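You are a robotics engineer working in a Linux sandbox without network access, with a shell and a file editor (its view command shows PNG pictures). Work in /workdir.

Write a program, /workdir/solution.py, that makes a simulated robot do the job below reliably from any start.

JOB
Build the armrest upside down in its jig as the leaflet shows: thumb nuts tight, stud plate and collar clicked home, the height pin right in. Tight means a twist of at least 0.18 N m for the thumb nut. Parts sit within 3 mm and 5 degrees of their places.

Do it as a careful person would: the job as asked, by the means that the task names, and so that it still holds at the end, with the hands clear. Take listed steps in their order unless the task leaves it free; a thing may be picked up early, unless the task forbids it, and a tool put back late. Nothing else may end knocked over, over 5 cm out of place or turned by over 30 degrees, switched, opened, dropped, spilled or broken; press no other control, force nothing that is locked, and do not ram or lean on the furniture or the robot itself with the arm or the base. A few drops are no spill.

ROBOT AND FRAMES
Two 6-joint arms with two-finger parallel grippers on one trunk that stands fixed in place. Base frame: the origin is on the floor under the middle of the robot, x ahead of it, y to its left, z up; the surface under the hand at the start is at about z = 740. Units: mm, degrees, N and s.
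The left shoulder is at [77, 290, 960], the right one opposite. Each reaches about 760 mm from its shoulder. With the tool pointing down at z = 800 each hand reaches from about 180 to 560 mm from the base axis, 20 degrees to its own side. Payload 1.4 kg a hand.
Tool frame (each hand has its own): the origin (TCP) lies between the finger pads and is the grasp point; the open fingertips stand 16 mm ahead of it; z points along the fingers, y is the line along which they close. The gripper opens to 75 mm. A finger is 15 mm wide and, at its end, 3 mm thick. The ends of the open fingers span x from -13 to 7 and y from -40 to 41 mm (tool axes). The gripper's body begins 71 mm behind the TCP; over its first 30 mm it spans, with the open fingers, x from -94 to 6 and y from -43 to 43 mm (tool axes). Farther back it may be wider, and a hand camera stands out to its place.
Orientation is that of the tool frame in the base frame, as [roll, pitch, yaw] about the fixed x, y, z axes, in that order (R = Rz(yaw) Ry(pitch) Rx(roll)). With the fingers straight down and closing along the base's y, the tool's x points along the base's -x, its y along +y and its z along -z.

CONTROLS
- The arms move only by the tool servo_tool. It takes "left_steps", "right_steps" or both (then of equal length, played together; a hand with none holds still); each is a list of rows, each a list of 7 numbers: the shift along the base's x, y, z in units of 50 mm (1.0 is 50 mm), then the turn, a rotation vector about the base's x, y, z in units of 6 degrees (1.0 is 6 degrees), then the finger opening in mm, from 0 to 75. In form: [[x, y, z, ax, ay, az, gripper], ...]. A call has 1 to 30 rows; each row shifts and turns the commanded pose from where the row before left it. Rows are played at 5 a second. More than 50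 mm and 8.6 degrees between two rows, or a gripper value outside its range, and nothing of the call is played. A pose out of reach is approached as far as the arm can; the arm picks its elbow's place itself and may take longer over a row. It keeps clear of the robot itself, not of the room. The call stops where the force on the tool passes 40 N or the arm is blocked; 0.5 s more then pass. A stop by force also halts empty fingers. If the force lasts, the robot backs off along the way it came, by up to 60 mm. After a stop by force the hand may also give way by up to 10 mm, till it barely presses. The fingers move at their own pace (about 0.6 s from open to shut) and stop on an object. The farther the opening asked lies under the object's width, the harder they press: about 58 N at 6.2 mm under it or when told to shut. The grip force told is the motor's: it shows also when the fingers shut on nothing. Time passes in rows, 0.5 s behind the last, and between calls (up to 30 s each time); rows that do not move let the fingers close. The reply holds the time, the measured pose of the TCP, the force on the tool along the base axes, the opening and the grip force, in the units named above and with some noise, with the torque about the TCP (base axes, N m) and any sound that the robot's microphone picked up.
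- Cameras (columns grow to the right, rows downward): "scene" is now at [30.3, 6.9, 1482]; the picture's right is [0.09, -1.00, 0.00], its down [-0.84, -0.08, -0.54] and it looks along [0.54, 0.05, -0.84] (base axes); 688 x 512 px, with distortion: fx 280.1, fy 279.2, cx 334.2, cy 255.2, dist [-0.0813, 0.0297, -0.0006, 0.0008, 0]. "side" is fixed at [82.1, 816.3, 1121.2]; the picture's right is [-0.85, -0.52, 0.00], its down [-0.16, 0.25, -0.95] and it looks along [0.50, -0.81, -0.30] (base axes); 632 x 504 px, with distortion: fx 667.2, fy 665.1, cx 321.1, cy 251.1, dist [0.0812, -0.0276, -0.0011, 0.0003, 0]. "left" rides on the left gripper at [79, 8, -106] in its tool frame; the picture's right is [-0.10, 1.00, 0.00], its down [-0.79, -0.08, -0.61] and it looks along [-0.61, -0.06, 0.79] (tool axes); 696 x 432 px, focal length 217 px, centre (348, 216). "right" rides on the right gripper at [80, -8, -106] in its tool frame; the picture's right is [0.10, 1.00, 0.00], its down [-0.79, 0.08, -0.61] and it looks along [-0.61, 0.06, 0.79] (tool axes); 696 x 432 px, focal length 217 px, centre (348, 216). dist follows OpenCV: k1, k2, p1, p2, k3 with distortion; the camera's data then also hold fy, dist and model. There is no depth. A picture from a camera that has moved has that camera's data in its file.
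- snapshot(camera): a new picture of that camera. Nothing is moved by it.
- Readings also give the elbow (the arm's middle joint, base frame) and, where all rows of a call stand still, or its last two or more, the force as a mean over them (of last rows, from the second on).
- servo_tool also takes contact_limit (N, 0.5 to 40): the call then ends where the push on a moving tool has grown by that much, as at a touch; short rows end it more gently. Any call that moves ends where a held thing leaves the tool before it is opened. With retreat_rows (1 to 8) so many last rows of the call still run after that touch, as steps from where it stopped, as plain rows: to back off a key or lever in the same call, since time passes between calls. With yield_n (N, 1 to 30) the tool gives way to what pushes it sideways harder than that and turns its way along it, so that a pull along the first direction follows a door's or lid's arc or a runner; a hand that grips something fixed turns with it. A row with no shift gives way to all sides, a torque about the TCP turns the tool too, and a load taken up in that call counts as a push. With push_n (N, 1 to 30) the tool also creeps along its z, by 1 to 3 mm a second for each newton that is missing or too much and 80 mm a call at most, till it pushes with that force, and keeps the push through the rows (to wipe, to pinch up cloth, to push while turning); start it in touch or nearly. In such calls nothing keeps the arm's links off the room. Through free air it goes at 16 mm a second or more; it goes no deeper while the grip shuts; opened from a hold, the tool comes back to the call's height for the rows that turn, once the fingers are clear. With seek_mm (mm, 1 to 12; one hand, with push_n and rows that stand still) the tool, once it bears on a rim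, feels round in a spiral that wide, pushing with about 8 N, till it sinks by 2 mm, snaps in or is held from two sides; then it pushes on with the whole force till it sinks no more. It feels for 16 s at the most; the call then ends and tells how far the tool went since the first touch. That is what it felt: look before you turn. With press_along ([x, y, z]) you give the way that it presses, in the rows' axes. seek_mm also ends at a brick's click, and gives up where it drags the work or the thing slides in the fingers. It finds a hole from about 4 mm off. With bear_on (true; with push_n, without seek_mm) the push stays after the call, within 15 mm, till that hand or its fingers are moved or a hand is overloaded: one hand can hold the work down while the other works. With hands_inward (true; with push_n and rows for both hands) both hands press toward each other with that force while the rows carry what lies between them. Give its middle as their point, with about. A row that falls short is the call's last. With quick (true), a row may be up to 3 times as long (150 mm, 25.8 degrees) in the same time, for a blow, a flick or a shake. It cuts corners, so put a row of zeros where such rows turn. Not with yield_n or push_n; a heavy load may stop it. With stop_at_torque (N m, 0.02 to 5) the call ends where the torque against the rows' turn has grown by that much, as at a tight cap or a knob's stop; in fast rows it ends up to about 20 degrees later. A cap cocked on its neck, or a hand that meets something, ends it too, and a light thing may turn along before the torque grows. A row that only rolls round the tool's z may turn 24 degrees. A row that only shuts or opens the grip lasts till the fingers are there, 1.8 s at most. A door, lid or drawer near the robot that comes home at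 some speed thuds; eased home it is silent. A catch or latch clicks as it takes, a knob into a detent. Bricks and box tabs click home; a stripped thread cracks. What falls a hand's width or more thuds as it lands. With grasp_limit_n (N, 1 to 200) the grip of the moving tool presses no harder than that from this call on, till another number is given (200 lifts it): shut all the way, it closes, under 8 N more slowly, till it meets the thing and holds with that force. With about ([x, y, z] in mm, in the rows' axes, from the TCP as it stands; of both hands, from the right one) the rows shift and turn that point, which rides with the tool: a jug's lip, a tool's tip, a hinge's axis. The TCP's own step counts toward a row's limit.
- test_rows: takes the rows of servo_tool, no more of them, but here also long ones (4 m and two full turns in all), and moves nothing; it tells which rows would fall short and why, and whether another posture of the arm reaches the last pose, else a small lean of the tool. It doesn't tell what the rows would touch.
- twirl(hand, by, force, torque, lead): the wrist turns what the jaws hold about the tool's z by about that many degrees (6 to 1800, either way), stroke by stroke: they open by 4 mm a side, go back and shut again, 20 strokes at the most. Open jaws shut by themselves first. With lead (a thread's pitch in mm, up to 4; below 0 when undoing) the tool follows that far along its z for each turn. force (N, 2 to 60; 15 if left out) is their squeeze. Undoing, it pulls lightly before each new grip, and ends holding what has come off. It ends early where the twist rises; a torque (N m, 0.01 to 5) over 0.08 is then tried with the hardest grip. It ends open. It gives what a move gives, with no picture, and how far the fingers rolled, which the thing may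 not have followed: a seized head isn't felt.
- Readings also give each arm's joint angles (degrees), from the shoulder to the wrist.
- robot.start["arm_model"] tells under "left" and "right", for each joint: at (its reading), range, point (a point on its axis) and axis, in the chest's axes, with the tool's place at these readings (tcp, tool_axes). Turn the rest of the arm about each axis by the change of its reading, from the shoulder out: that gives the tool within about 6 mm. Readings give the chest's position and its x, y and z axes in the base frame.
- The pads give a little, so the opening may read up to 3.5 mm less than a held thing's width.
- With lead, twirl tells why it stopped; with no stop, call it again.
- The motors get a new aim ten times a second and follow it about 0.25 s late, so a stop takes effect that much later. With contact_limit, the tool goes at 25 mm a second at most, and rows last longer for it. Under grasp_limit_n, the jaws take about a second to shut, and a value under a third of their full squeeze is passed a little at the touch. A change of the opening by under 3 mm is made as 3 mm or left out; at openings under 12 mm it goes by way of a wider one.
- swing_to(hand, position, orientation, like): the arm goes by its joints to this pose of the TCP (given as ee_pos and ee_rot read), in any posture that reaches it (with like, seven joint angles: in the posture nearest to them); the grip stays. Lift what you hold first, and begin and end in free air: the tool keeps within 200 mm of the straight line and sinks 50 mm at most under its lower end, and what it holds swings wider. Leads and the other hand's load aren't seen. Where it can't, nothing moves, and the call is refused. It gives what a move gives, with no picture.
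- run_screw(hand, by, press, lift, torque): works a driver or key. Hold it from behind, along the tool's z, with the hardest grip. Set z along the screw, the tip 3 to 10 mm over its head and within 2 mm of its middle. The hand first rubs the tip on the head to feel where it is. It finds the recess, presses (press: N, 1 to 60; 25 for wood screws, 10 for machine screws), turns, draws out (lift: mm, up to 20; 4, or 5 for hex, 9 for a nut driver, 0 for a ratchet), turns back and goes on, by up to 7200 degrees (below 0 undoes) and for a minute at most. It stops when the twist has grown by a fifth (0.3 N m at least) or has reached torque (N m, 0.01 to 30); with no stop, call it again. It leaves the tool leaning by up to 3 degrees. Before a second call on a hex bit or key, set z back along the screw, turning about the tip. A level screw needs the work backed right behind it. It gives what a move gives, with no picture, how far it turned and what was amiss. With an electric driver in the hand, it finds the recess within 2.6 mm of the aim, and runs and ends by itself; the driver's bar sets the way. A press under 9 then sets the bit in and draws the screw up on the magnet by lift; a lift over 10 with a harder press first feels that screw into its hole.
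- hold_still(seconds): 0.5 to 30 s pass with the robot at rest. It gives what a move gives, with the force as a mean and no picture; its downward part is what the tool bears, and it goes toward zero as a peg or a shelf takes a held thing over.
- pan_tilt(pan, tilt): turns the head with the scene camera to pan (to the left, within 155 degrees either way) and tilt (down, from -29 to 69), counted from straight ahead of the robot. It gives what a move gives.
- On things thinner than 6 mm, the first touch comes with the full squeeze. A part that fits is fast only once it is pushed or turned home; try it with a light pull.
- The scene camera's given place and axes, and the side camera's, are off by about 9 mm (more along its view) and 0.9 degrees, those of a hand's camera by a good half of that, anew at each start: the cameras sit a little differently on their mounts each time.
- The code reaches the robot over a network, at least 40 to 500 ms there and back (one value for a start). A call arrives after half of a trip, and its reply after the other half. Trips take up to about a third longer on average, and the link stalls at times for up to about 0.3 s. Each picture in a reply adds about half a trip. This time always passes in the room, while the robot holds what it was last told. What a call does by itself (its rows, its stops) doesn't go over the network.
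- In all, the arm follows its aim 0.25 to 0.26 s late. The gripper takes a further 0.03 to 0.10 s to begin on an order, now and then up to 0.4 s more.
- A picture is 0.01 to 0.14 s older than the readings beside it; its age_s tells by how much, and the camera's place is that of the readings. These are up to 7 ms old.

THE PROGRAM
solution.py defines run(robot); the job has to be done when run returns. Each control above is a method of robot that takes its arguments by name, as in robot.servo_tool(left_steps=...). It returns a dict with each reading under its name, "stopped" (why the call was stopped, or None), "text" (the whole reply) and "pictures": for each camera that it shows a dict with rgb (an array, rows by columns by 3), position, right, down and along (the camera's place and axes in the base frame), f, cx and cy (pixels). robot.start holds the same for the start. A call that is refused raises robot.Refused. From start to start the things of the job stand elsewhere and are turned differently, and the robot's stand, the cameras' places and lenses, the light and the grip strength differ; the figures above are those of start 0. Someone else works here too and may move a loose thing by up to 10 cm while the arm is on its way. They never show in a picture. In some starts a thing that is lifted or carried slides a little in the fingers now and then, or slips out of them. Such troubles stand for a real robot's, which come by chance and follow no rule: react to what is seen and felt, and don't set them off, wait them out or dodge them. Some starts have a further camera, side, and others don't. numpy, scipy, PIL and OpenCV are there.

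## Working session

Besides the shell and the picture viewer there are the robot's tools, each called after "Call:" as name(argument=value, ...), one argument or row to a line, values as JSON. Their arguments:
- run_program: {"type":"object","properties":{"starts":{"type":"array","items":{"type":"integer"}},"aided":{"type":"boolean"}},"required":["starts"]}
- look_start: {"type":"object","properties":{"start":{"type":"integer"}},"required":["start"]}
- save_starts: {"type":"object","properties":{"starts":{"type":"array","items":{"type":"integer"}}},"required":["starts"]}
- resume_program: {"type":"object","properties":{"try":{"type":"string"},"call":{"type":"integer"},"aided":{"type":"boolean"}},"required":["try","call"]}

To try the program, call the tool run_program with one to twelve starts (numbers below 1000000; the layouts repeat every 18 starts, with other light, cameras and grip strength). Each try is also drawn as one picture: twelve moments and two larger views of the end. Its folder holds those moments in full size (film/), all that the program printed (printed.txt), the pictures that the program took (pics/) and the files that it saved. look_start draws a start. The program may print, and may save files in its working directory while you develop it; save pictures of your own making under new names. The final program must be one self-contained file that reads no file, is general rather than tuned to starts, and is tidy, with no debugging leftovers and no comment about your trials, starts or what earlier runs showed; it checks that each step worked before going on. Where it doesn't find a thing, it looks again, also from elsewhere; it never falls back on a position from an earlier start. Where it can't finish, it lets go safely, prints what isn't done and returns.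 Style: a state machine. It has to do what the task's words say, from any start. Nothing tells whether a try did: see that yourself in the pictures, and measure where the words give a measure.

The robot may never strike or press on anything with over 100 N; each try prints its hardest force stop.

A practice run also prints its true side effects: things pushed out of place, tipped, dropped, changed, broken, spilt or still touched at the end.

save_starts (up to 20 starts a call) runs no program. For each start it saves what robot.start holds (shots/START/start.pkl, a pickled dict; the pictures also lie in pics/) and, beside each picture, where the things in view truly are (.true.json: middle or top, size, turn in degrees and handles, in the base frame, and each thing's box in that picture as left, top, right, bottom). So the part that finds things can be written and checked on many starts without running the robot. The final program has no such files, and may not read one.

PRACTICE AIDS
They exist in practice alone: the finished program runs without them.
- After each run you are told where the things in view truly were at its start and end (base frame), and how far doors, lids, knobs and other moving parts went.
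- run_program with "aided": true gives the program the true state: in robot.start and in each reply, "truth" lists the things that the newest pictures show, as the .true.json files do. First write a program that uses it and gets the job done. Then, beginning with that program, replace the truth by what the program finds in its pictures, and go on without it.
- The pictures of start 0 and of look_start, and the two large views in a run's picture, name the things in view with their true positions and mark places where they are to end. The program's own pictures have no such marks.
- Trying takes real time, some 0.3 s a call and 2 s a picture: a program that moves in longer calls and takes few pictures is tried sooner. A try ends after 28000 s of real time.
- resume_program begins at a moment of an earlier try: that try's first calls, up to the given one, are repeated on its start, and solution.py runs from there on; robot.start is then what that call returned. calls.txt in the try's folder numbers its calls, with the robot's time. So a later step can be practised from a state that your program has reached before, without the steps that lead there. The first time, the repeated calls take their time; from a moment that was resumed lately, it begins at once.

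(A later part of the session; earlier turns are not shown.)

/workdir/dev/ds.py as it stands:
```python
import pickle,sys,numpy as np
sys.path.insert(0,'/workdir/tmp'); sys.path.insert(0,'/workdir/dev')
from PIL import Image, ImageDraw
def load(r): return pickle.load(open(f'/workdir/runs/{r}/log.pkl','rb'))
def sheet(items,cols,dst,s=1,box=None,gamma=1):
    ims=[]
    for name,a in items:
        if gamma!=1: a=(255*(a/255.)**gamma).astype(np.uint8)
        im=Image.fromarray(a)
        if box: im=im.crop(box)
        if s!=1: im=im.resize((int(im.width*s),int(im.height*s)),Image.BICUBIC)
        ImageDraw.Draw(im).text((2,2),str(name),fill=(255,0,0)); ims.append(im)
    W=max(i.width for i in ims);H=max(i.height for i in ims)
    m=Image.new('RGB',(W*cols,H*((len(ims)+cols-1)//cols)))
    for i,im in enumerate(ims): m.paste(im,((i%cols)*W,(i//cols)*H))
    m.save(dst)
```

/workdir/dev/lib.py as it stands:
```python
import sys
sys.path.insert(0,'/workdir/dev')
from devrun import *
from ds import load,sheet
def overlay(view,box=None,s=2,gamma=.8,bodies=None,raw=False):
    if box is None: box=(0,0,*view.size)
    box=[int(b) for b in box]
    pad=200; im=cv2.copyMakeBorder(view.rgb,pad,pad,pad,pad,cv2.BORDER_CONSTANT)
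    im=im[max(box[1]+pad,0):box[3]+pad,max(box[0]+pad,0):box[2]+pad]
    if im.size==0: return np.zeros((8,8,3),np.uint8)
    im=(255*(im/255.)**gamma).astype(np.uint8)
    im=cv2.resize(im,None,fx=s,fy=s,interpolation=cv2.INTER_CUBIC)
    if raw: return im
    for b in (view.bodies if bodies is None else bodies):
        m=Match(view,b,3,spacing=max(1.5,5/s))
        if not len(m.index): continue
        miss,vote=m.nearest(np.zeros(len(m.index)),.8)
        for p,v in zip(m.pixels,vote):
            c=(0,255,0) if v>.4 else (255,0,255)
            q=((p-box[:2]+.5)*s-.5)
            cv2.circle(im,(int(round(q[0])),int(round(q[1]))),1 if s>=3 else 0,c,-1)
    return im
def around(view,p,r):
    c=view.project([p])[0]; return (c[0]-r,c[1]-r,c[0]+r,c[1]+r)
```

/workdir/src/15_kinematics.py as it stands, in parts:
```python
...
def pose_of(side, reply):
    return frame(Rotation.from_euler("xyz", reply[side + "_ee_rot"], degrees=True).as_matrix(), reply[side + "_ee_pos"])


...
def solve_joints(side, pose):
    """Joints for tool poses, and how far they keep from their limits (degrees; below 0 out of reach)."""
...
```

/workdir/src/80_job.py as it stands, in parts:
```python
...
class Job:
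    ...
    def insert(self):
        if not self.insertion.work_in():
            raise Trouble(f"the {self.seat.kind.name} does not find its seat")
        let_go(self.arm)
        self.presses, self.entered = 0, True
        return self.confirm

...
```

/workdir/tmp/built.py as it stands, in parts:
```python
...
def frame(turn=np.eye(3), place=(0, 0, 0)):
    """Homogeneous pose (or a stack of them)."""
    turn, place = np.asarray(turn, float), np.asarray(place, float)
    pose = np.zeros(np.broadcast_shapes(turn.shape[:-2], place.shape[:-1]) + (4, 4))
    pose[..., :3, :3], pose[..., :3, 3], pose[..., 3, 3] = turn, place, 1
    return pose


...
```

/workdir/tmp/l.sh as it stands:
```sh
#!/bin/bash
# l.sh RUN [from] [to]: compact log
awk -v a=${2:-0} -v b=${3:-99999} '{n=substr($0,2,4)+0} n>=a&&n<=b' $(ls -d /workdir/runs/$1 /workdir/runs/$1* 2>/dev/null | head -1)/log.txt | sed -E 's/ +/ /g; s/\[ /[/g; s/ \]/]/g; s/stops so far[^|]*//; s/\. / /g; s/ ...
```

```bash
cd /workdir && W=330 tmp/l.sh 039_start32 762 779 | grep -v shares; W=330 tmp/l.sh 039_start32 804 860 | grep -v shares | head -90;  grep -A22 -E "^# (776|818) " runs/039_start32/raw.txt | grep -E "right_(joint|elbow)|reach|stopped" | cut -c1-400
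```

```text
[762 1639 185] servo r 1 [0 0 0 0 0 0] g 0.0 -> [413.5 -379.2 774.6] F [-1.4 0.1 2.1] T [-0.01 0.05 -0.01] gap 23.9 59.2 
[763 1639 185] look right q0.67 miss [-0 -0.02 -0.12 -0.05 -0.01 -0.04]
[763 1639 185] hold [0.38 -0.14 -0.51 -0.05 -0.1 -0] bias [0.04 -0.07 -0 -0.15 -0.05 0] False
[764 1642 185] servo r 5 [0.14 0.04 25.65 -0.02 -0.02 0.01] g 0.0 -> [414.5 -379.4 797.2] F [0.3 -0.4 -1] T [-0.05 -0.03 0] gap 23.9 58.7 
[765 1642 185] look right q0.68 miss [0.11 -0.11 0.19 -0.01 0.04 0.04]
[765 1642 185] == STATE deliver thumb nut
[766 1647 185] servo r 16 [94.29 323.52 66.51 12.61 7.33 -94.84] g 0.0 -> [508 -56.3 861.6] F [-1.1 -1.1 -1.4] T [-0.02 0 0] gap 23.9 59.5 
[767 1647 186] look right q0.49 miss [2.85 -3.01 0.45 -0.13 0.39 -0.07]
[767 1647 186] steer [-4.74 -1.84 -1.92] [0.17 0.2 0.36]
[767 1647 186] == STATE insert thumb nut
[768 1647 186] look right q0.61 miss [0.17 -0.16 0.82 -0.11 -0.42 -0.09]
[769 1656 187] servo l 27 [154.65 -406.37 -142.86 41.68 2.77 -145.39] g 35.0 -> [397.7 -19.9 826.8] F [0.3 -0.6 0.4] T [0 0.02 -0.03] gap 35.3 0.0 
[770 1656 187] look left q0.72 miss [-0.63 -0.08 0.16 -0 0 0.15]
[771 1666 190] servo l 30 [-99.37 405.1 109.02 29.32 -1.88 83.54] g 35.0 -> [301.5 386.1 935.8] F [2.4 0.1 0.1] T [0.03 0.03 -0.01] gap 35.3 0.0 
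[772 1670 190] servo l 13 [-52.73 1.35 32.62 -21.28 -34.09 86.31] g 35.0 -> [247.2 388.7 967.6] F [1.3 0.2 0.2] T [0.04 0.01 0] gap 35.3 0.1 
[772 1670 190] both 0.69 0.67 129 0.75 [-0.17 0.76 1.2 0.24 0.09 0]
[772 1670 190] both 0.69 0.68 132 0.77 [-0.29 0.95 1.39 0.44 0.23 0]
[772 1670 190] both 0.69 0.67 135 0.77 [-0.44 0.89 1.34 0.17 0.98 0]
[772 1670 190] both 0.69 0.66 129 0.75 [-0.4 0.84 1.32 -0.04 0.8 -0]
[772 1670 190] SECOND [-0.17 0.76 1.2 0.24 0.09 0]
[773 1672 190] servo r 10 [6.39 -0.36 -5.33 0 -0.4 0.15] g 0.0 -> [521.2 -52.6 857.1] F [5.3 2.1 -0.1] T [0.03 -0.14 -0.05] gap 23.9 58.7 
[774 1676 190] servo r 10 [-6 -3.91 -0.84 -0.56 1.64 0.43] g 0.0 -> [524.1 -52.3 857] F [3.3 1.7 -0.5] T [0.11 -0.3 -0.02] gap 23.9 59.0 
[775 1676 190] look right q0.51 miss [0.6 -2.69 -0.08 -0.35 -0.01 0.03]
[775 1676 190] steer [7.75 3.23 0.63] [-2.19 -1.02 -0.31]
[776 1678 190] servo r 10 [-7.24 -2.66 -1.04 -0.98 2.28 -0.34] g 0.0 -> [555.9 -35.4 858.9] F [2.4 2 -1.2] T [0.07 -0.04 0.01] gap 23.9 58.8 | stopped in row 5 (right hand): the force on the tool passed its limit at 40 N (the readings are from after the stop); the commanded pose is now the measured one
[776 1678 190] TROUBLE the right hand was stopped: stopped in row 5 (right hand): the force on the tool passed its limit at 40 N (the readings are from after the stop); the commanded pose is now the measured one 
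[776 1678 190] == STATE recover thumb nut
[776 1678 190] == STATE lay thumb nut
[776 1678 192] lay 5.3343118010962565 [-160 -225 0 0 0 40]
[777 1685 192] servo r 18 [-207.27 -185.36 -70.67 -5.96 7.85 5.22] g 0.0 -> [347.4 -223.1 789.8] F [1.9 1.3 -1.9] T [0.01 0.01 -0.06] gap 23.9 59.0 
[778 1685 192] look right q0.73 miss [-4.67 5.91 -4.73 -0.84 -0.38 -0.05]
[778 1685 192] steer [5.1 0.39 6.06] [0.16 -0.32 0.19]
[779 1687 192] servo r 2 [-5.55 -0.34 -22.37 0.3 0.22 0.22] g 0.0 -> [340.4 -224.1 769.3] F [-0.1 0 2.3] T [0 0.04 -0.01] gap 23.9 59.3 
[804 1722 197] look right q0.61 miss [-2.4 4.22 -1.25 -1.21 -1.03 -0.06]
[805 1732 198] servo l 30 [182.32 -353.97 -138.51 45.38 -11.1 -162.69] g 35.0 -> [430.7 36.2 828] F [-0.1 1.8 1.4] T [-0.03 0.05 -0.01] gap 35.3 0.1 
[806 1732 198] look left q0.66 miss [0.93 -0.19 0.1 -0.06 0.05 -0.02]
[807 1739 199] servo l 28 [-185.1 350.35 140.44 -65.55 29.69 154.99] g 35.0 -> [244.7 386.7 970.5] F [-0.5 -0.5 -1.5] T [0.03 -0.04 0.04] gap 35.3 0.1 
[807 1739 199] both 0.7 0.7 132 0.78 [-0.08 -0.1 0.12 -0.01 0.1 -0]
[807 1739 199] both 0.7 0.69 132 0.78 [-0.22 -0.1 0.17 -0.09 0.34 0]
[807 1739 199] both 0.7 0.68 132 0.78 [-0.28 -0.16 0.16 -0.14 0.44 -0]
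[807 1739 199] both 0.7 0.69 132 0.76 [-0.22 -0.18 0.16 -0.31 0.36 -0]
[807 1739 199] SECOND [-0.08 -0.1 0.12 -0.01 0.1 -0]
[808 1742 199] servo r 10 [-0.33 -0.39 -8.22 -0.28 1.13 0.18] g 0.0 -> [527 -49.7 853.3] F [3.4 1.9 -1.2] T [0.06 -0.25 0] gap 24.3 59.2 
[809 1745 199] servo r 11 [-12.8 -5.44 0.51 -0.99 2.78 0.49] g 0.0 -> [524 -51.9 853.6] F [3 1.1 -1.2] T [0.16 -0.39 0] gap 24.3 59.1 
[810 1745 199] look right q0.49 miss [0.98 -2.05 0.8 0.07 0.13 -0.08]
[810 1745 199] steer [8.35 3.31 -2.86] [-1.92 -0.76 -0.15]
[811 1749 199] servo r 10 [-8 -2.82 0.72 -0.81 1.96 -0.16] g 0.0 -> [527.7 -49 854] F [2 0.7 -1.7] T [0.25 -0.59 0.04] gap 24.3 59.2 
[812 1749 199] look right q0.52 miss [0.01 -0.81 0.38 -0.21 -0.1 -0.09]
[812 1749 199] steer [11.6 5.73 -3.23] [-2.68 -1.22 -0.42]
[813 1753 199] servo r 11 [-11.42 -5.36 0.61 -0.99 2.86 -0.41] g 0.0 -> [519 -52.5 855.1] F [-7.6 -1.8 -2.9] T [0.24 -0.73 0.01] gap 24.3 59.1 
[814 1753 200] look right q0.68 miss [-1.46 0.8 0.69 -0.15 -0.29 0.05]
[814 1753 200] steer [5.28 2.23 -1.37] [-1.29 -0.41 -0.55]
[815 1757 200] servo r 13 [-5.04 -1.85 -8.24 -0.56 1.29 -0.55] g 0.0 -> [504.6 -56.2 849.5] F [-0.8 -0.4 2] T [0.19 -0.37 -0.03] gap 24.3 59.2 
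[816 1757 200] LOOK right FAILED
[816 1757 200] lack [-1.17 9.21 8.29 2.35 -0.1 -0] [([489.0, 66.0, 827.0], -147.0, 18), ([500.0, -66.0, 831.0], 125.0, 2)]
[817 1760 200] servo r 4 [1.36 0.27 12.33 -0.07 -0.02 -0.02] g 0.0 -> [533.6 -48 857.7] F [-7.4 -3.8 -3.6] T [0.42 -0.99 -0.03] gap 24.3 59.3 
[818 1761 200] servo r 11 [-19.38 -6.3 -0.91 -1.84 4.05 -0.04] g 0.0 -> [510.3 -54.9 858.9] F [1.8 0.9 -3.6] T [0.33 -0.76 0.02] gap 24.3 59.8 right hand out of reach, approached as far as the arm can: row 2 (row 2: joint 4 at its end (1 is at the shoulder); short by 9.0 mm and 3.0 degrees) | 
[819 1762 200] servo r 10 [2.75 0.07 -2.18 0.21 -0.3 0.32] g 0.0 -> [507.9 -54.7 862.1] F [-5.7 -3.2 -2.9] T [0.33 -0.79 0.02] gap 24.3 58.8 right hand out of reach, approached as far as the arm can: row 1 (row 1: joint 4 at its end (1 is at the shoulder); short by 5.0 mm and 1.0 degrees) | 
[820 1762 201] look right q0.67 miss [-2.5 2.28 -0.42 -0.46 -0.21 0.23]
[820 1762 201] steer [-2.46 0.78 7.28] [0.4 -0.37 0.68]
[821 1767 201] servo r 13 [2.15 -0.57 -14.61 0.49 -0.15 0.71] g 0.0 -> [491.4 -62.9 847.2] F [2.5 1.6 -1.7] T [0.18 -0.43 -0.01] gap 24.3 59.0 
[822 1767 201] look right q0.66 miss [1.48 -0.22 1.75 0.42 0.02 -0.23]
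[822 1767 201] lack [-7.64 20.93 6.56 4.3 2.6 0] [([508.0, 65.0, 822.0], -148.0, 0), ([488.0, -73.0, 828.0], 126.0, 5)]
[823 1769 201] servo r 4 [0.98 0.44 12.56 -0.03 0.02 0] g 0.0 -> [511.7 -55.5 861.1] F [-7.6 -2.9 -3.2] T [0.33 -0.75 -0.01] gap 24.3 59.1 
[824 1769 201] look right q0.68 miss [1.64 0.47 -0.05 0.06 -0.16 -0.22]
[825 1781 205] servo l 30 [158.69 -190.62 -13.44 81.95 44.85 -95.87] g 35.0 -> [401.2 193.9 955.7] F [-1.6 0.7 -0.2] T [-0.02 0.02 -0.02] gap 35.3 0.1 
[826 1782 205] servo l 17 [19.62 -277.41 -167.73 -14.13 -8.55 -26.87] g 35.0 -> [404.8 163.3 938.9] F [-0.9 0.3 0.5] T [-0.05 0.03 -0.01] gap 35.3 0.0 left hand out of reach, approached as far as the arm can: row 2 (row 2: the arm would meet the other arm; short by 4.0 mm and 1.0 degrees) | 
[827 1789 205] servo l 30 [48.95 -90.75 -90.53 -124.74 29.75 138.28] g 35.0 -> [453.7 73.1 848.3] F [0.8 -0.8 0.6] T [-0.01 -0.01 -0.02] gap 35.3 0.1 
[828 1790 205] servo l 2 [7.32 1.4 6.79 -4.89 5.28 4.58] g 35.0 -> [461 73.4 853.9] F [-0.3 -0.1 0.8] T [0.05 -0.02 -0.01] gap 35.3 0.0 
[829 1790 205] look left q0.66 miss [-0.33 -0.49 -0.38 0.02 0.03 -0.09]
[830 1795 205] servo l 15 [-215.4 313.15 114.54 55.43 -1.1 -26.84] g 35.0 -> [246.3 385.6 969.4] F [-1.6 -0.7 -1.1] T [-0.04 -0.03 -0.05] gap 35.3 0.0 
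[830 1795 205] both 0.7 0.7 114 0.72 [-0.34 0.19 0.24 0.27 0.51 -0]
[830 1795 206] both 0.7 0.72 117 0.74 [-0.5 0.21 0.35 -0.09 0.81 0]
[830 1795 206] both 0.7 0.7 117 0.72 [-0.53 -0.05 0.27 -0.57 1.16 -0]
[830 1795 206] both 0.7 0.71 111 0.75 [-0.48 -0.1 0.29 -1.05 1.12 -0]
[830 1795 206] SECOND [-0.5 0.21 0.35 -0.09 0.81 0]
[831 1798 206] servo r 10 [-1.98 -1.85 -5.79 0.28 -0.47 0.05] g 0.0 -> [490.1 -65.4 853.2] F [3.7 1.5 -1.7] T [0.13 -0.44 -0.03] gap 24.3 59.3 
[832 1802 206] servo r 11 [18.78 7.23 0.43 2.05 -5.36 0.2] g 0.0 -> [485.1 -67.9 858.4] F [4.4 1.3 -0.1] T [-0.04 -0.02 -0.04] gap 24.3 59.3 
[833 1802 206] look right q0.66 miss [1.12 -1.35 1.65 0.58 0.21 -0.05]
[833 1802 206] steer [-24.94 -10.39 5.75] [5.97 2.2 -0.19]
[834 1806 206] servo r 15 [25.03 9.64 -10.4 2.56 -5.98 -0.12] g 0.0 -> [510.3 -57.4 848] F [5.8 3 3] T [-0.2 0.17 -0.02] gap 24.3 58.9 
[835 1806 206] look right q0.63 miss [-1.09 -0.05 -0.65 0.26 0.4 0.14]
[835 1806 206] lack [-0.64 0.75 6.73 0.42 -0.14 0] [([507.0, 65.0, 822.0], -148.0, 1), ([507.0, -67.0, 828.0], 127.0, 1)]
[836 1810 206] servo r 7 [0 0 0 0 0 0] g 0.0 {'push_n': 5.0} -> [509.7 -57.8 847.3] F [5.5 2.7 6.8] T [-0.46 0.25 -0.03] gap 24.3 58.9 
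[837 1812 206] servo r 9 [-3 -1.71 0.41 2.3 2.53 -34.84] g 0.0 {'push_n': 4, 'stop_at_torque': 0.4} -> [506.6 -58.5 848.7] F [-4 -1.5 2.6] T [-0.09 0.18 0.09] gap 24.3 59.3 
[838 1812 207] look right q0.54 miss [-1.17 1.35 -0.97 0.27 0.36 0.42]
[838 1812 207] lack [-0.15 0.58 7.17 0.07 -0.77 -0] [([507.0, 65.0, 822.0], -148.0, 1), ([506.0, -67.0, 828.0], 92.0, 1)]
[839 1816 207] servo r 8 [0 0 0 0 0 0] g 0.0 {'push_n': 1} -> [506.7 -58.4 848.8] F [-3 -1.3 3.1] T [-0.01 0.15 0.03] gap 24.3 59.2 
[840 1817 207] servo r 1 [0 0 0 0 0 0] g 44.3 -> [507.4 -58.6 847.2] F [-2.3 -1.4 0.1] T [0.04 -0.01 -0.02] gap 44.5 0.1 
[841 1819 207] servo r 6 [-0.13 0.12 40.03 -0 0.09 0.01] g 44.3 -> [506.9 -58.6 883.7] F [0 0.1 -2.3] T [0.04 -0.01 0] gap 44.5 0.1 
[841 1819 207] == STATE confirm thumb nut
[842 1819 207] look right q0.63 miss [-0.89 0.3 0.89 -0.01 -0.11 0.22]
[842 1819 207] confirm thumb nut 0.78 [0.55 0.51 6.93 0.21 -0.63 -0] [([508.0, 65.0, 822.0], -148.0, 0), ([508.0, -67.0, 828.0], 92.0, 0)]
[842 1819 207] == STATE tighten thumb nut
[842 1819 208] strokes right 385.0 105.0 [-8.43 0 25.07 0 130 0]
[842 1819 208] reach thumb nut right open 35.0 way [0.17 -0.38 0.91] 30.0
[843 1822 208] servo r 1 [0 0 0 0 0 0] g 35.0 -> [506.3 -59.2 884.4] F [-2.3 -0.1 -0.5] T [0.02 -0.04 0.02] gap 35.3 0.1 
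[844 1828 208] servo r 28 [8.1 -22.5 -7.03 68.56 -62.12 170.79] g 35.0 -> [554.4 -71.9 878] F [2.6 1.8 -2.7] T [0.15 -0.78 0.01] gap 35.3 0.1 
[844 1828 208] TROUBLE the right arm fell short 
[844 1828 208] == STATE recover thumb nut
[845 1828 208] look right q0.67 miss [-1.45 6.01 2.17 0.4 0.18 -0.54]
[845 1828 208] == STATE choose thumb nut
[845 1828 208] == STATE confirm thumb nut
[846 1828 208] look right q0.67 miss [-0.18 0.31 0.08 0.06 0.06 -0.07]
[846 1828 209] confirm thumb nut 0.9 [-0.35 0.14 6.12 0.26 -0.26 -0] [([508.0, 65.0, 822.0], -148.0, 0), ([508.0, -67.0, 828.0], 92.0, 0)]
[846 1828 209] == STATE tighten thumb nut
[846 1828 209] strokes right 385.0 105.0 [-8.43 0 25.07 0 130 0]
[846 1828 210] reach thumb nut right open 35.0 way [0 0 1] 25.0
[847 1832 210] servo r 1 [0 0 0 0 0 0] g 35.0 -> [553.1 -72.2 877.5] F [1.2 1.9 -3.1] T [0.15 -0.76 -0.05] gap 35.3 0.1 
[848 1834 210] servo r 3 [-38.03 2.58 -2.52 -2.22 10.86 0.22] g 35.0 -> [548.8 -66.3 895.5] F [1.4 2.6 -3.3] T [0.22 -0.88 0] gap 35.3 0.0 right hand out of reach, approached as far as the arm can: row 2 (row 2: joint 4 at its end (1 is at the shoulder); short by 15.0 mm and 5.0 degrees) | 
[848 1834 210] TROUBLE the right arm fell short 
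[848 1834 210] == STATE recover thumb nut
[849 1834 210] look right q0.66 miss [0.74 -1.91 -0.65 0.2 0.14 -0.33]
[849 1834 210] == STATE choose thumb nut
[849 1834 210] == STATE confirm thumb nut
[850 1834 210] look right q0.66 miss [-0.02 -0.44 -0.2 0.05 0.06 -0.13]
[850 1834 210] confirm thumb nut 0.89 [-0.84 -0.29 6.5 0.25 -0.3 0] [([508.0, 65.0, 822.0], -148.0, 0), ([508.0, -67.0, 828.0], 92.0, 0)]
[850 1834 210] == STATE tighten thumb nut
[850 1834 211] strokes right 385.0 105.0 [-8.43 0 25.07 0 130 0]
[850 1834 211] reach thumb nut right open 35.0 way [0 0 1] 25.0
[851 1837 211] servo r 1 [0 0 0 0 0 0] g 35.0 -> [548.7 -66.2 895.5] F [0.1 2.1 -2.4] T [0.24 -0.87 -0.03] gap 35.3 0.1 
[852 1838 211] servo r 2 [-35.17 -3.4 -20.2 -3.81 10.73 0.53] g 35.0 -> [532.4 -68.6 890.5] F [1.8 1.6 -1.5] T [0.16 -0.72 -0.04] gap 35.3 0.1 right hand out of reach, approached as far as the arm can: row 1 (row 1: joint 4 at its end (1 is at the shoulder); short by 9.0 mm and 3.0 degrees) | 
[853 1840 211] servo r 2 [-19.15 -0.07 -15.08 -2.8 6.48 1.11] g 35.0 -> [519.8 -66.3 879.4] F [1.1 1.5 -2.4] T [0.23 -0.73 0.06] gap 35.3 0.1 right hand out of reach, approached as far as the arm can: row 2 (row 2: joint 4 at its end (1 is at the shoulder); short by 9.0 mm and 4.0 degrees) | 
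right_joint angles: [23.2, 67.4, 0.0, 29.2, 68.1, 87.4, 66.4]
right_elbow: [302.0, -196.2, 1061.9]
right_joint angles: [22.8, 63.1, 0.0, 36.6, 76.1, 86.6, 71.0]
right_elbow: [295.0, -201.2, 1078.9]
right hand out of reach, approached as far as the arm can: row 2 (row 2: joint 4 at its end (1 is at the shoulder); short by 9.0 mm and 3.0 degrees)
```

```bash
cd /workdir && cat > tmp/t23.py <<'E'
import sys; sys.path.insert(0,'dev'); sys.path.insert(0,'tmp')
from lib import *
import re,ast
def calls(path):
    for blk in open(path).read().split('\n# ')[0:]:
        head,_,rest=blk.partition('\n')
        m=re.match(r'#? ?(\d+) (\w+) (\{.*\})',head)
        if not m: continue
        r={'text':rest}
        for l in rest.split('\n'):
            k,_,v=l.partition(': ')
            if k.startswith(('left_','right_')):
                try: r[k]=ast.literal_eval(v)
                except: pass
        yield int(m[1]),m[2],ast.literal_eval(m[3]),r
if __name__=='__main__':
    run,s,a,b=sys.argv[1],sys.argv[2],int(sys.argv[3]),int(sys.argv[4])
    cmd=None
    for n,k,kw,r in calls(f'runs/{run}/raw.txt'):
        if k!='servo_tool' or s+'_steps' not in kw or n>b or n<a: continue
        p=pose_of(s,r)
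        if cmd is None: cmd=p.copy()
        else:
            for row in np.array(kw[s+'_steps']):
                cmd=frame(Rotation.from_rotvec(row[3:6]*6,degrees=True).as_matrix()@cmd[:3,:3],cmd[:3,3]+50*row[:3])
        q,room=solve_joints(s,p); qc,rc=solve_joints(s,cmd)
        print(n,'read',q.round(1),'room %.1f'%room,'cmd-read',(qc-q).round(1),'room %.1f'%rc,r[s+'_contact_force'],r[s+'_torque'],'OUT' if 'out of reach' in r['text'] else '')
        if 'now the measured' in r['text']: cmd=p.copy()
E
python tmp/t23.py 039_start32 right 755 900
```

```text
756 read [ -7.7  31.6 107.7  35.9  -2.4 -60.8] room 52.1 cmd-read [0. 0. 0. 0. 0. 0.] room 52.1 [-1.3, -0.8, -0.5] [-0.01, 0.02, -0.03] 
758 read [ -7.8  32.9 108.9  33.5  -2.4 -60.6] room 54.5 cmd-read [ 0.   0.1 -0.  -0.3  0.1  0. ] room 54.8 [-2.1, -0.2, 1.0] [-0.01, 0.01, 0.01] 
760 read [ -7.7  33.9 109.8  31.1  -2.3 -60.6] room 56.9 cmd-read [ 0.   0.4 -0.3  0.   0.   0.1] room 56.9 [0.2, -0.1, 1.5] [0.02, 0.03, 0.02] 
762 read [ -7.6  33.9 109.8  31.1  -2.3 -60.5] room 56.9 cmd-read [-0.   0.4 -0.4  0.   0.   0. ] room 56.9 [-1.4, 0.1, 2.1] [-0.01, 0.05, -0.01] 
764 read [ -7.7  31.1 108.1  35.7  -2.4 -60.5] room 52.3 cmd-read [ 0.  -0.2 -0.2  0.3  0.1  0. ] room 52.0 [0.3, -0.4, -1.0] [-0.05, -0.03, 0.0] 
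766 read [23.1 62.1 37.8 75.1 -2.8 65.8] room 6.3 cmd-read [-0.1  0.3 -1.3  0.9 -0.3  0.1] room 5.1 [-1.1, -1.1, -1.4] [-0.02, 0.0, 0.0] 
773 read [23.  64.6 34.1 74.3 -2.5 65.9] room 3.1 cmd-read [-0.3  0.1 -0.9  2.4 -0.5 -0.4] room 2.4 [5.3, 2.1, -0.1] [0.03, -0.14, -0.05] 
774 read [22.9 65.2 32.9 74.3 -2.6 65.3] room 2.2 cmd-read [-0.4 -0.2 -0.   4.1 -0.5 -0.4] room 2.2 [3.3, 1.7, -0.5] [0.11, -0.3, -0.02] 
776 read [23.2 67.4 29.1 68.2 -2.6 66.5] room -0.4 cmd-read [-0.6 -0.9  1.1 13.9 -0.5 -1.2] room 0.3 [2.4, 2.0, -1.2] [0.07, -0.04, 0.01] 
777 read [  7.7  22.9 124.   28.5  -2.1  45.7] room 51.0 cmd-read [ 0.   0.2  0.3 -1.  -0.7 -0.3] room 50.7 [1.9, 1.3, -1.9] [0.01, 0.01, -0.06] 
779 read [  7.6  25.3 126.9  23.3  -2.3  45.3] room 48.1 cmd-read [ 0.1  0.9 -0.2 -1.2 -0.8 -0.2] room 48.3 [-0.1, 0.0, 2.3] [0.0, 0.04, -0.01] 
780 read [  7.7  25.9 126.5  23.3  -2.4  45.3] room 48.5 cmd-read [ 0.1  0.8 -0.1 -1.2 -0.9 -0.1] room 48.6 [-2.5, 0.4, 0.4] [0.0, 0.02, 0.0] 
782 read [  7.7  26.2 125.3  23.5  -2.5  45.4] room 49.7 cmd-read [-0.1  0.7 -0.2 -1.  -1.  -0.3] room 49.9 [-2.0, 0.6, 0.6] [0.01, 0.01, -0.02] 
784 read [  7.8  26.6 125.3  23.2  -2.5  45.3] room 49.7 cmd-read [-0.2  0.3 -0.2 -0.7 -1.  -0.2] room 49.9 [-1.0, -0.4, 5.1] [-0.02, 0.0, 0.02] 
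786 read [  7.7  26.6 125.5  23.   -2.7  45.3] room 49.5 cmd-read [-0.1  0.3 -0.4 -0.6 -0.8 -0.3] room 49.9 [0.0, 0.1, 1.5] [-0.03, 0.04, 0.04] 
787 read [  7.9  20.3 124.   31.   -2.7  45.4] room 51.0 cmd-read [-0.1  0.  -0.7  0.4 -0.6 -0.2] room 51.7 [0.5, -0.7, -1.3] [0.01, -0.03, 0.04] 
789 read [  7.9  20.3 123.9  31.   -2.7  45.4] room 51.1 cmd-read [-0.1  0.  -0.7  0.3 -0.6 -0.2] room 51.7 [0.7, -0.6, -0.9] [-0.03, -0.04, -0.02] 
790 read [ 13.1  22.4 119.1  33.8  -2.7   6.1] room 54.2 cmd-read [-0.1  0.6 -0.9  0.4 -0.8 -0.4] room 53.8 [-0.8, -0.3, 1.0] [0.0, 0.04, -0.04] 
792 read [ 13.4  25.4 120.7  29.3  -2.7   6.2] room 54.3 cmd-read [-0.1  0.9 -0.9  0.1 -0.9 -0.5] room 55.2 [-1.0, -0.7, 1.4] [-0.01, 0.02, 0.02] 
794 read [ 13.6  27.3 121.2  26.7  -2.6   6.3] room 53.8 cmd-read [-0.4  0.8 -0.8  0.1 -1.2 -0.7] room 54.6 [-0.1, 0.4, 0.9] [0.03, 0.05, 0.0] 
796 read [ 13.1  29.1 121.4  25.1  -3.1   6. ] room 53.6 cmd-read [-0.2  0.6 -0.7 -0.2 -1.  -0.7] room 54.3 [1.0, 0.1, 1.6] [0.0, 0.01, -0.01] 
798 read [ 13.   29.1 121.3  25.2  -3.2   6. ] room 53.7 cmd-read [-0.1  0.5 -0.6 -0.2 -0.9 -0.7] room 54.3 [-1.2, 0.6, 0.9] [-0.05, -0.01, 0.01] 
800 read [ 12.9  26.4 120.1  29.2  -3.2   5.7] room 54.9 cmd-read [-0.   0.1 -0.5  0.  -0.9 -0.4] room 55.4 [1.1, 0.1, -1.1] [-0.01, -0.04, -0.01] 
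802 read [22.7 62.5 36.6 75.2 -3.2 69.6] room 5.2 cmd-read [ 0.1  1.2 -2.3  1.  -0.2  0.3] room 3.3 [-6.1, -2.1, -1.5] [0.04, -0.07, 0.01] 
808 read [22.7 65.5 33.3 73.7 -3.2 69.9] room 2.5 cmd-read [ 0.   0.6 -1.9  4.1 -0.4 -0.3] room 1.1 [3.4, 1.9, -1.2] [0.06, -0.25, 0.0] 
809 read [22.6 65.3 33.7 74.3 -3.3 69.3] room 2.8 cmd-read [ 0.1  0.1 -0.8  5.9 -0.4 -0.3] room 2.2 [3.0, 1.1, -1.2] [0.16, -0.39, 0.0] 
811 read [22.8 66.  32.3 74.2 -3.1 69.7] room 1.7 cmd-read [-0.  -0.5  0.4  8.2 -0.6 -0.5] room 2.0 [2.0, 0.7, -1.7] [0.25, -0.59, 0.04] 
813 read [22.7 64.5 34.9 74.8 -3.5 69.9] room 3.7 cmd-read [-0.   0.5 -1.1 10.  -0.4 -0.4] room 2.8 [-7.6, -1.8, -2.9] [0.24, -0.73, 0.01] 
815 read [22.6 63.8 37.7 76.1 -4.5 70.9] room 6.3 cmd-read [ 0.1  0.7 -1.   7.6  0.6 -0.8] room 4.3 [-0.8, -0.4, 2.0] [0.19, -0.37, -0.03] 
817 read [22.5 66.  31.6 73.5 -3.6 70.3] room 1.2 cmd-read [ 0.2  0.  -0.7 14.4 -0.2 -0.2] room 0.0 [-7.4, -3.8, -3.6] [0.42, -0.99, -0.03] 
818 read [22.8 63.3 36.4 76.2 -3.3 70.9] room 5.0 cmd-read [ 0.   1.  -1.1 13.5 -0.4 -0.6] room -1.8 [1.8, 0.9, -3.6] [0.33, -0.76, 0.02] OUT
819 read [23.  62.5 37.  76.5 -3.  71.5] room 5.6 cmd-read [-0.3  2.5 -2.8 13.2 -0.7 -1.6] room -1.7 [-5.7, -3.2, -2.9] [0.33, -0.79, 0.02] OUT
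821 read [22.9 62.3 41.  77.1 -3.  70.8] room 9.5 cmd-read [-0.4  3.  -3.9  9.2 -0.9 -1.9] room 1.7 [2.5, 1.6, -1.7] [0.18, -0.43, -0.01] 
823 read [22.8 62.8 36.8 75.8 -3.  70.8] room 5.4 cmd-read [-0.3  3.7 -4.8 14.6 -0.9 -1.9] room -2.3 [-7.6, -2.9, -3.2] [0.33, -0.75, -0.01] 
831 read [22.7 61.3 41.5 77.7 -3.2 70.8] room 10.0 cmd-read [-0.2  2.2 -2.6  8.1 -0.8 -2. ] room 2.2 [3.7, 1.5, -1.7] [0.13, -0.44, -0.03] 
832 read [22.7 59.6 43.5 77.7 -3.  70.5] room 10.3 cmd-read [-0.3  2.3 -2.7  2.  -0.9 -1.9] room 8.4 [4.4, 1.3, -0.1] [-0.04, -0.02, -0.04] 
834 read [22.7 59.5 46.1 68.6 -3.1 70.7] room 15.4 cmd-read [-0.4  2.4 -3.   2.4 -0.9 -2. ] room 11.9 [5.8, 3.0, 3.0] [-0.2, 0.17, -0.02] 
836 read [22.6 58.9 47.4 67.7 -3.2 70.6] room 17.1 cmd-read [-0.3  3.  -4.3  3.3 -0.8 -2. ] room 11.9 [5.5, 2.7, 6.8] [-0.46, 0.25, -0.03] 
837 read [ 22.6  49.2  65.6  58.9  -3.  105.4] room 12.6 cmd-read [-0.7  1.3 -0.7  0.7 -1.3 -2. ] room 14.6 [-4.0, -1.5, 2.6] [-0.09, 0.18, 0.09] 
839 read [ 22.6  49.2  65.6  58.8  -3.  105.4] room 12.6 cmd-read [-0.7  1.3 -0.7  0.7 -1.2 -2. ] room 14.6 [-3.0, -1.3, 3.1] [-0.01, 0.15, 0.03] 
840 read [ 22.6  49.6  65.2  59.   -2.9 105.5] room 12.5 cmd-read [-0.7  0.9 -0.4  0.6 -1.4 -2.1] room 14.6 [-2.3, -1.4, 0.1] [0.04, -0.01, -0.02] 
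841 read [ 22.6  48.3  59.1  66.5  -2.9 105.5] room 12.5 cmd-read [-0.7  0.7 -0.8  1.1 -1.4 -2.1] room 14.6 [0.0, 0.1, -2.3] [0.04, -0.01, 0.0] 
843 read [ 22.6  47.8  59.9  66.1  -2.9 105.5] room 12.5 cmd-read [-0.7  1.2 -1.5  1.5 -1.5 -2.1] room 14.6 [-2.3, -0.1, -0.5] [0.02, -0.04, 0.02] 
844 read [  13.8   64.5   36.    75.6  -51.7 -103.6] room 4.7 cmd-read [-0.  -6.  11.6  2.4  0.6  0.7] room 9.9 [2.6, 1.8, -2.7] [0.15, -0.78, 0.01] 
847 read [  13.8   64.4   36.5   75.7  -51.7 -103.6] room 5.1 cmd-read [-0.  -5.8 11.2  2.4  0.6  0.7] room 9.9 [1.2, 1.9, -3.1] [0.15, -0.76, -0.05] 
848 read [  14.1   62.2   37.1   76.   -53.2 -102.2] room 5.7 cmd-read [ 0.9 -2.5 10.1 10.9  1.4  1.2] room 1.0 [1.4, 2.6, -3.3] [0.22, -0.88, 0.0] OUT
851 read [  14.1   62.2   37.2   76.   -53.2 -102.2] room 5.8 cmd-read [ 0.9 -2.5 10.  11.   1.4  1.2] room 1.0 [0.1, 2.1, -2.4] [0.24, -0.87, -0.03] 
852 read [  14.3   60.7   40.9   77.3  -53.2 -101.2] room 9.4 cmd-read [ 1.7  2.1  7.4 16.1  2.1  1.3] room -5.3 [1.8, 1.6, -1.5] [0.16, -0.72, -0.04] OUT
853 read [  14.9   60.9   43.    77.8  -53.2 -100.4] room 10.2 cmd-read [ 2.1  5.9  3.1 20.3  2.8  1. ] room -10.1 [1.1, 1.5, -2.4] [0.23, -0.73, 0.06] OUT
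854 read [ 15.1  60.1  44.7  78.  -53.  -99.5] room 10.0 cmd-read [ 2.3  9.9 -2.9 24.8  3.8 -0.1] room -14.8 [-3.9, 1.2, -2.3] [0.22, -0.7, 0.0] OUT
856 read [ 15.3  60.9  44.6  78.  -52.3 -99.8] room 10.0 cmd-read [ 2.  14.  -7.5 26.9  4.3 -0.7] room -17.0 [-0.8, 1.2, -2.0] [0.2, -0.7, -0.02] OUT
858 read [ 15.3  60.9  45.4  78.  -52.1 -99.6] room 10.0 cmd-read [  1.9  18.6 -14.   30.2   4.7  -2.1] room -20.2 [-2.0, -0.9, -2.4] [0.22, -0.66, 0.01] OUT
860 read [  15.2   60.9   46.8   78.4  -52.3 -100.5] room 9.6 cmd-read [  1.9  24.7 -25.4  35.2   5.4  -2.7] room -25.6 [-0.6, 1.6, -1.3] [0.11, -0.42, -0.05] 
862 read [  15.    63.2   45.    77.7  -52.1 -101.2] room 10.3 cmd-read [  2.   27.1 -31.3  38.1   5.8  -2.5] room -27.9 [-8.0, 0.5, -1.7] [0.16, -0.53, 0.01] 
864 read [  15.    63.4   44.8   78.1  -52.3 -101.6] room 9.9 cmd-read [  2.   27.  -31.   37.8   6.   -2.1] room -27.9 [4.7, 2.1, 1.1] [-0.04, -0.38, -0.03] 
865 read [ 31.1  25.1 128.1 -35.9  11.3  18.9] room 46.9 cmd-read [ -8.8   9.8  19.8 -29.7 -27.3  16.3] room 22.3 [3.0, 0.3, 4.6] [-0.67, -0.24, 0.06] 
866 read [ 31.1  25.4 128.4 -29.5  10.1  22.3] room 46.6 cmd-read [ -8.8   9.6  19.5 -36.2 -26.1  12.8] room 22.3 [-1.5, -0.6, -0.2] [-0.02, -0.03, 0.0] 
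867 read [ 32.2  25.6 117.7 -16.7  12.8  17.3] room 57.3 cmd-read [ -8.    1.4  22.1 -29.1 -25.   11.9] room 35.2 [-1.4, -2.8, 0.3] [0.05, -0.05, -0.03] 
868 read [  15.5   62.8   45.5   74.7  -52.2 -101. ] room 13.3 cmd-read [  1.9  23.1 -31.8  38.    6.1  -2.1] room -24.7 [-3.0, 0.1, 0.2] [-0.01, -0.04, -0.01] 
869 read [  15.1   64.4   43.3   77.   -51.9 -101. ] room 11.0 cmd-read [  1.8  22.2 -29.5  37.9   6.   -2.5] room -26.9 [-0.8, 0.8, -1.4] [0.1, -0.4, -0.02] 
870 read [  14.8   64.1   44.    77.4  -51.9 -101.8] room 10.6 cmd-read [  2.   22.5 -30.2  38.8   6.1  -2.2] room -28.3 [4.6, 1.7, -2.3] [0.12, -0.35, -0.04] 
872 read [  15.1   64.5   42.    76.7  -51.5 -101.4] room 10.5 cmd-read [  1.9  22.  -28.2  40.4   5.5  -2.6] room -29.1 [-9.4, -0.2, -2.0] [0.21, -0.62, 0.05] 
873 read [  15.1   64.7   42.6   77.3  -52.  -101.6] room 10.7 cmd-read [  2.   22.7 -28.9  42.    5.4  -3.2] room -31.4 [0.8, 2.4, -2.0] [0.19, -0.72, 0.01] 
874 read [  15.    64.7   43.    77.4  -52.  -101.5] room 10.6 cmd-read [  2.1  22.7 -29.2  42.    5.4  -3.2] room -31.4 [-10.5, 0.1, 0.5] [0.18, -0.78, 0.03] 
875 read [ 31.3  25.7 128.5 -36.6  12.   18.8] room 46.5 cmd-read [ -8.6   1.9  20.2 -23.2 -28.   16.1] room 26.3 [5.2, 0.7, 3.8] [-0.59, -0.3, -0.08] 
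876 read [ 31.4  25.8 129.  -32.    9.8  21.9] room 46.0 cmd-read [ -8.7   1.7  19.7 -27.7 -25.8  13.1] room 26.3 [-0.1, 0.3, 1.1] [0.0, -0.07, 0.01] 
877 read [ 32.6  26.3 117.  -15.8  13.9  18.1] room 58.0 cmd-read [ -8.2  -5.7  22.3 -22.5 -25.2  11.4] room 35.7 [-2.7, -1.4, 0.7] [0.05, -0.03, -0.02] 
878 read [  15.5   61.6   48.9   73.   -51.5 -100.4] room 15.0 cmd-read [  1.9  21.2 -35.1  41.7   5.6  -2. ] room -26.7 [-4.9, 0.6, -1.1] [0.02, -0.04, -0.03] 
879 read [  14.9   64.6   42.5   76.9  -51.9 -101.1] room 11.1 cmd-read [  2.   18.3 -28.8  40.3   5.8  -2.8] room -29.2 [-8.4, 0.1, -2.3] [0.08, -0.42, 0.03] 
880 read [  15.1   64.4   43.2   77.   -51.9 -101. ] room 11.0 cmd-read [  1.9  18.8 -29.5  41.9   5.6  -3.4] room -30.9 [-5.1, -0.2, -1.6] [0.03, -0.34, -0.01] 
882 read [  15.    66.2   39.3   76.3  -51.9 -102.2] room 7.7 cmd-read [  2.1  17.3 -25.5  44.4   5.6  -3. ] room -32.7 [-10.0, 0.0, -2.6] [0.28, -0.81, 0.02] 
883 read [  15.    64.4   43.8   77.8  -52.  -102.1] room 10.2 cmd-read [  2.1  20.5 -30.   47.    5.4  -3. ] room -36.7 [1.1, 1.4, -2.6] [0.22, -0.8, 0.02] 
884 read [  15.    63.8   45.    78.2  -52.  -104.2] room 9.8 cmd-read [  2.2  21.1 -31.2  46.6   5.4  -0.9] room -36.7 [10.4, 3.7, 0.8] [-0.1, -0.39, -0.09] 
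885 read [ 31.1  24.9 131.7 -40.8  11.   19.8] room 43.3 cmd-read [ -8.8  -6.   19.1 -13.6 -28.2  16.4] room 24.2 [4.2, -0.2, 4.1] [-0.55, -0.29, 0.02] 
886 read [ 31.2  25.2 132.  -34.9   9.   23.2] room 43.0 cmd-read [ -8.9  -6.2  18.8 -19.5 -26.2  13. ] room 24.2 [0.1, -1.5, 0.7] [-0.03, -0.06, 0.01] 
887 read [ 32.7  26.6 117.7 -17.3  14.   17.9] room 57.3 cmd-read [ -8.2 -12.7  19.5 -12.4 -25.5  11.6] room 37.8 [-1.2, -0.1, -0.2] [0.05, -0.04, -0.01] 
888 read [  15.4   63.    45.7   74.7  -52.1 -101.3] room 13.3 cmd-read [  2.1  16.5 -32.   44.4   6.2  -1.7] room -31.2 [-3.3, 0.3, -0.1] [-0.01, -0.03, -0.06] 
889 read [  15.    65.9   40.4   76.3  -51.4 -101.1] room 8.9 cmd-read [  1.9  14.3 -26.7  45.5   5.7  -2.4] room -33.8 [-9.8, -0.7, -2.9] [0.21, -0.66, 0.03] 
890 read [  14.9   66.2   39.9   76.7  -51.4 -101.9] room 8.4 cmd-read [  2.1  14.7 -26.2  48.8   5.3  -2.5] room -37.5 [-2.9, 0.6, -1.4] [0.19, -0.85, -0.02] 
892 read [  13.7   57.6   48.8   79.1  -51.1 -103. ] room 8.9 cmd-read [  1.9  19.4 -35.   51.2   5.9  -2.6] room -42.2 [-7.6, 1.3, -2.2] [0.1, -0.65, -0.01] 
895 read [  13.7   57.8   48.8   79.4  -51.2 -103.1] room 8.6 cmd-read [  1.9  19.1 -35.   50.8   6.   -2.4] room -42.2 [-3.9, 1.8, -2.7] [0.11, -0.59, -0.05] 
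896 read [  26.9   49.3   56.6   63.5  -19.7 -104.7] room 13.3 cmd-read [  3.6  19.4 -42.9  42.1   5.   14.2] room -17.7 [0.9, 0.7, 0.3] [-0.02, 0.03, -0.02] 
897 read [ 19.4  44.4  74.7  39.6 -26.1 -81.3] room 36.7 cmd-read [ -0.2   8.3 -22.9  36.2  -2.5   6.6] room 12.2 [4.7, 0.7, -1.7] [-0.01, 0.01, -0.01] 
899 read [ 25.6  43.1  69.5  55.  -10.  -22.3] room 33.0 cmd-read [ -6.2  -4.7   6.4   9.  -18.5   7.4] room 24.0 [0.0, -0.5, -0.4] [0.0, -0.04, 0.02] 
```

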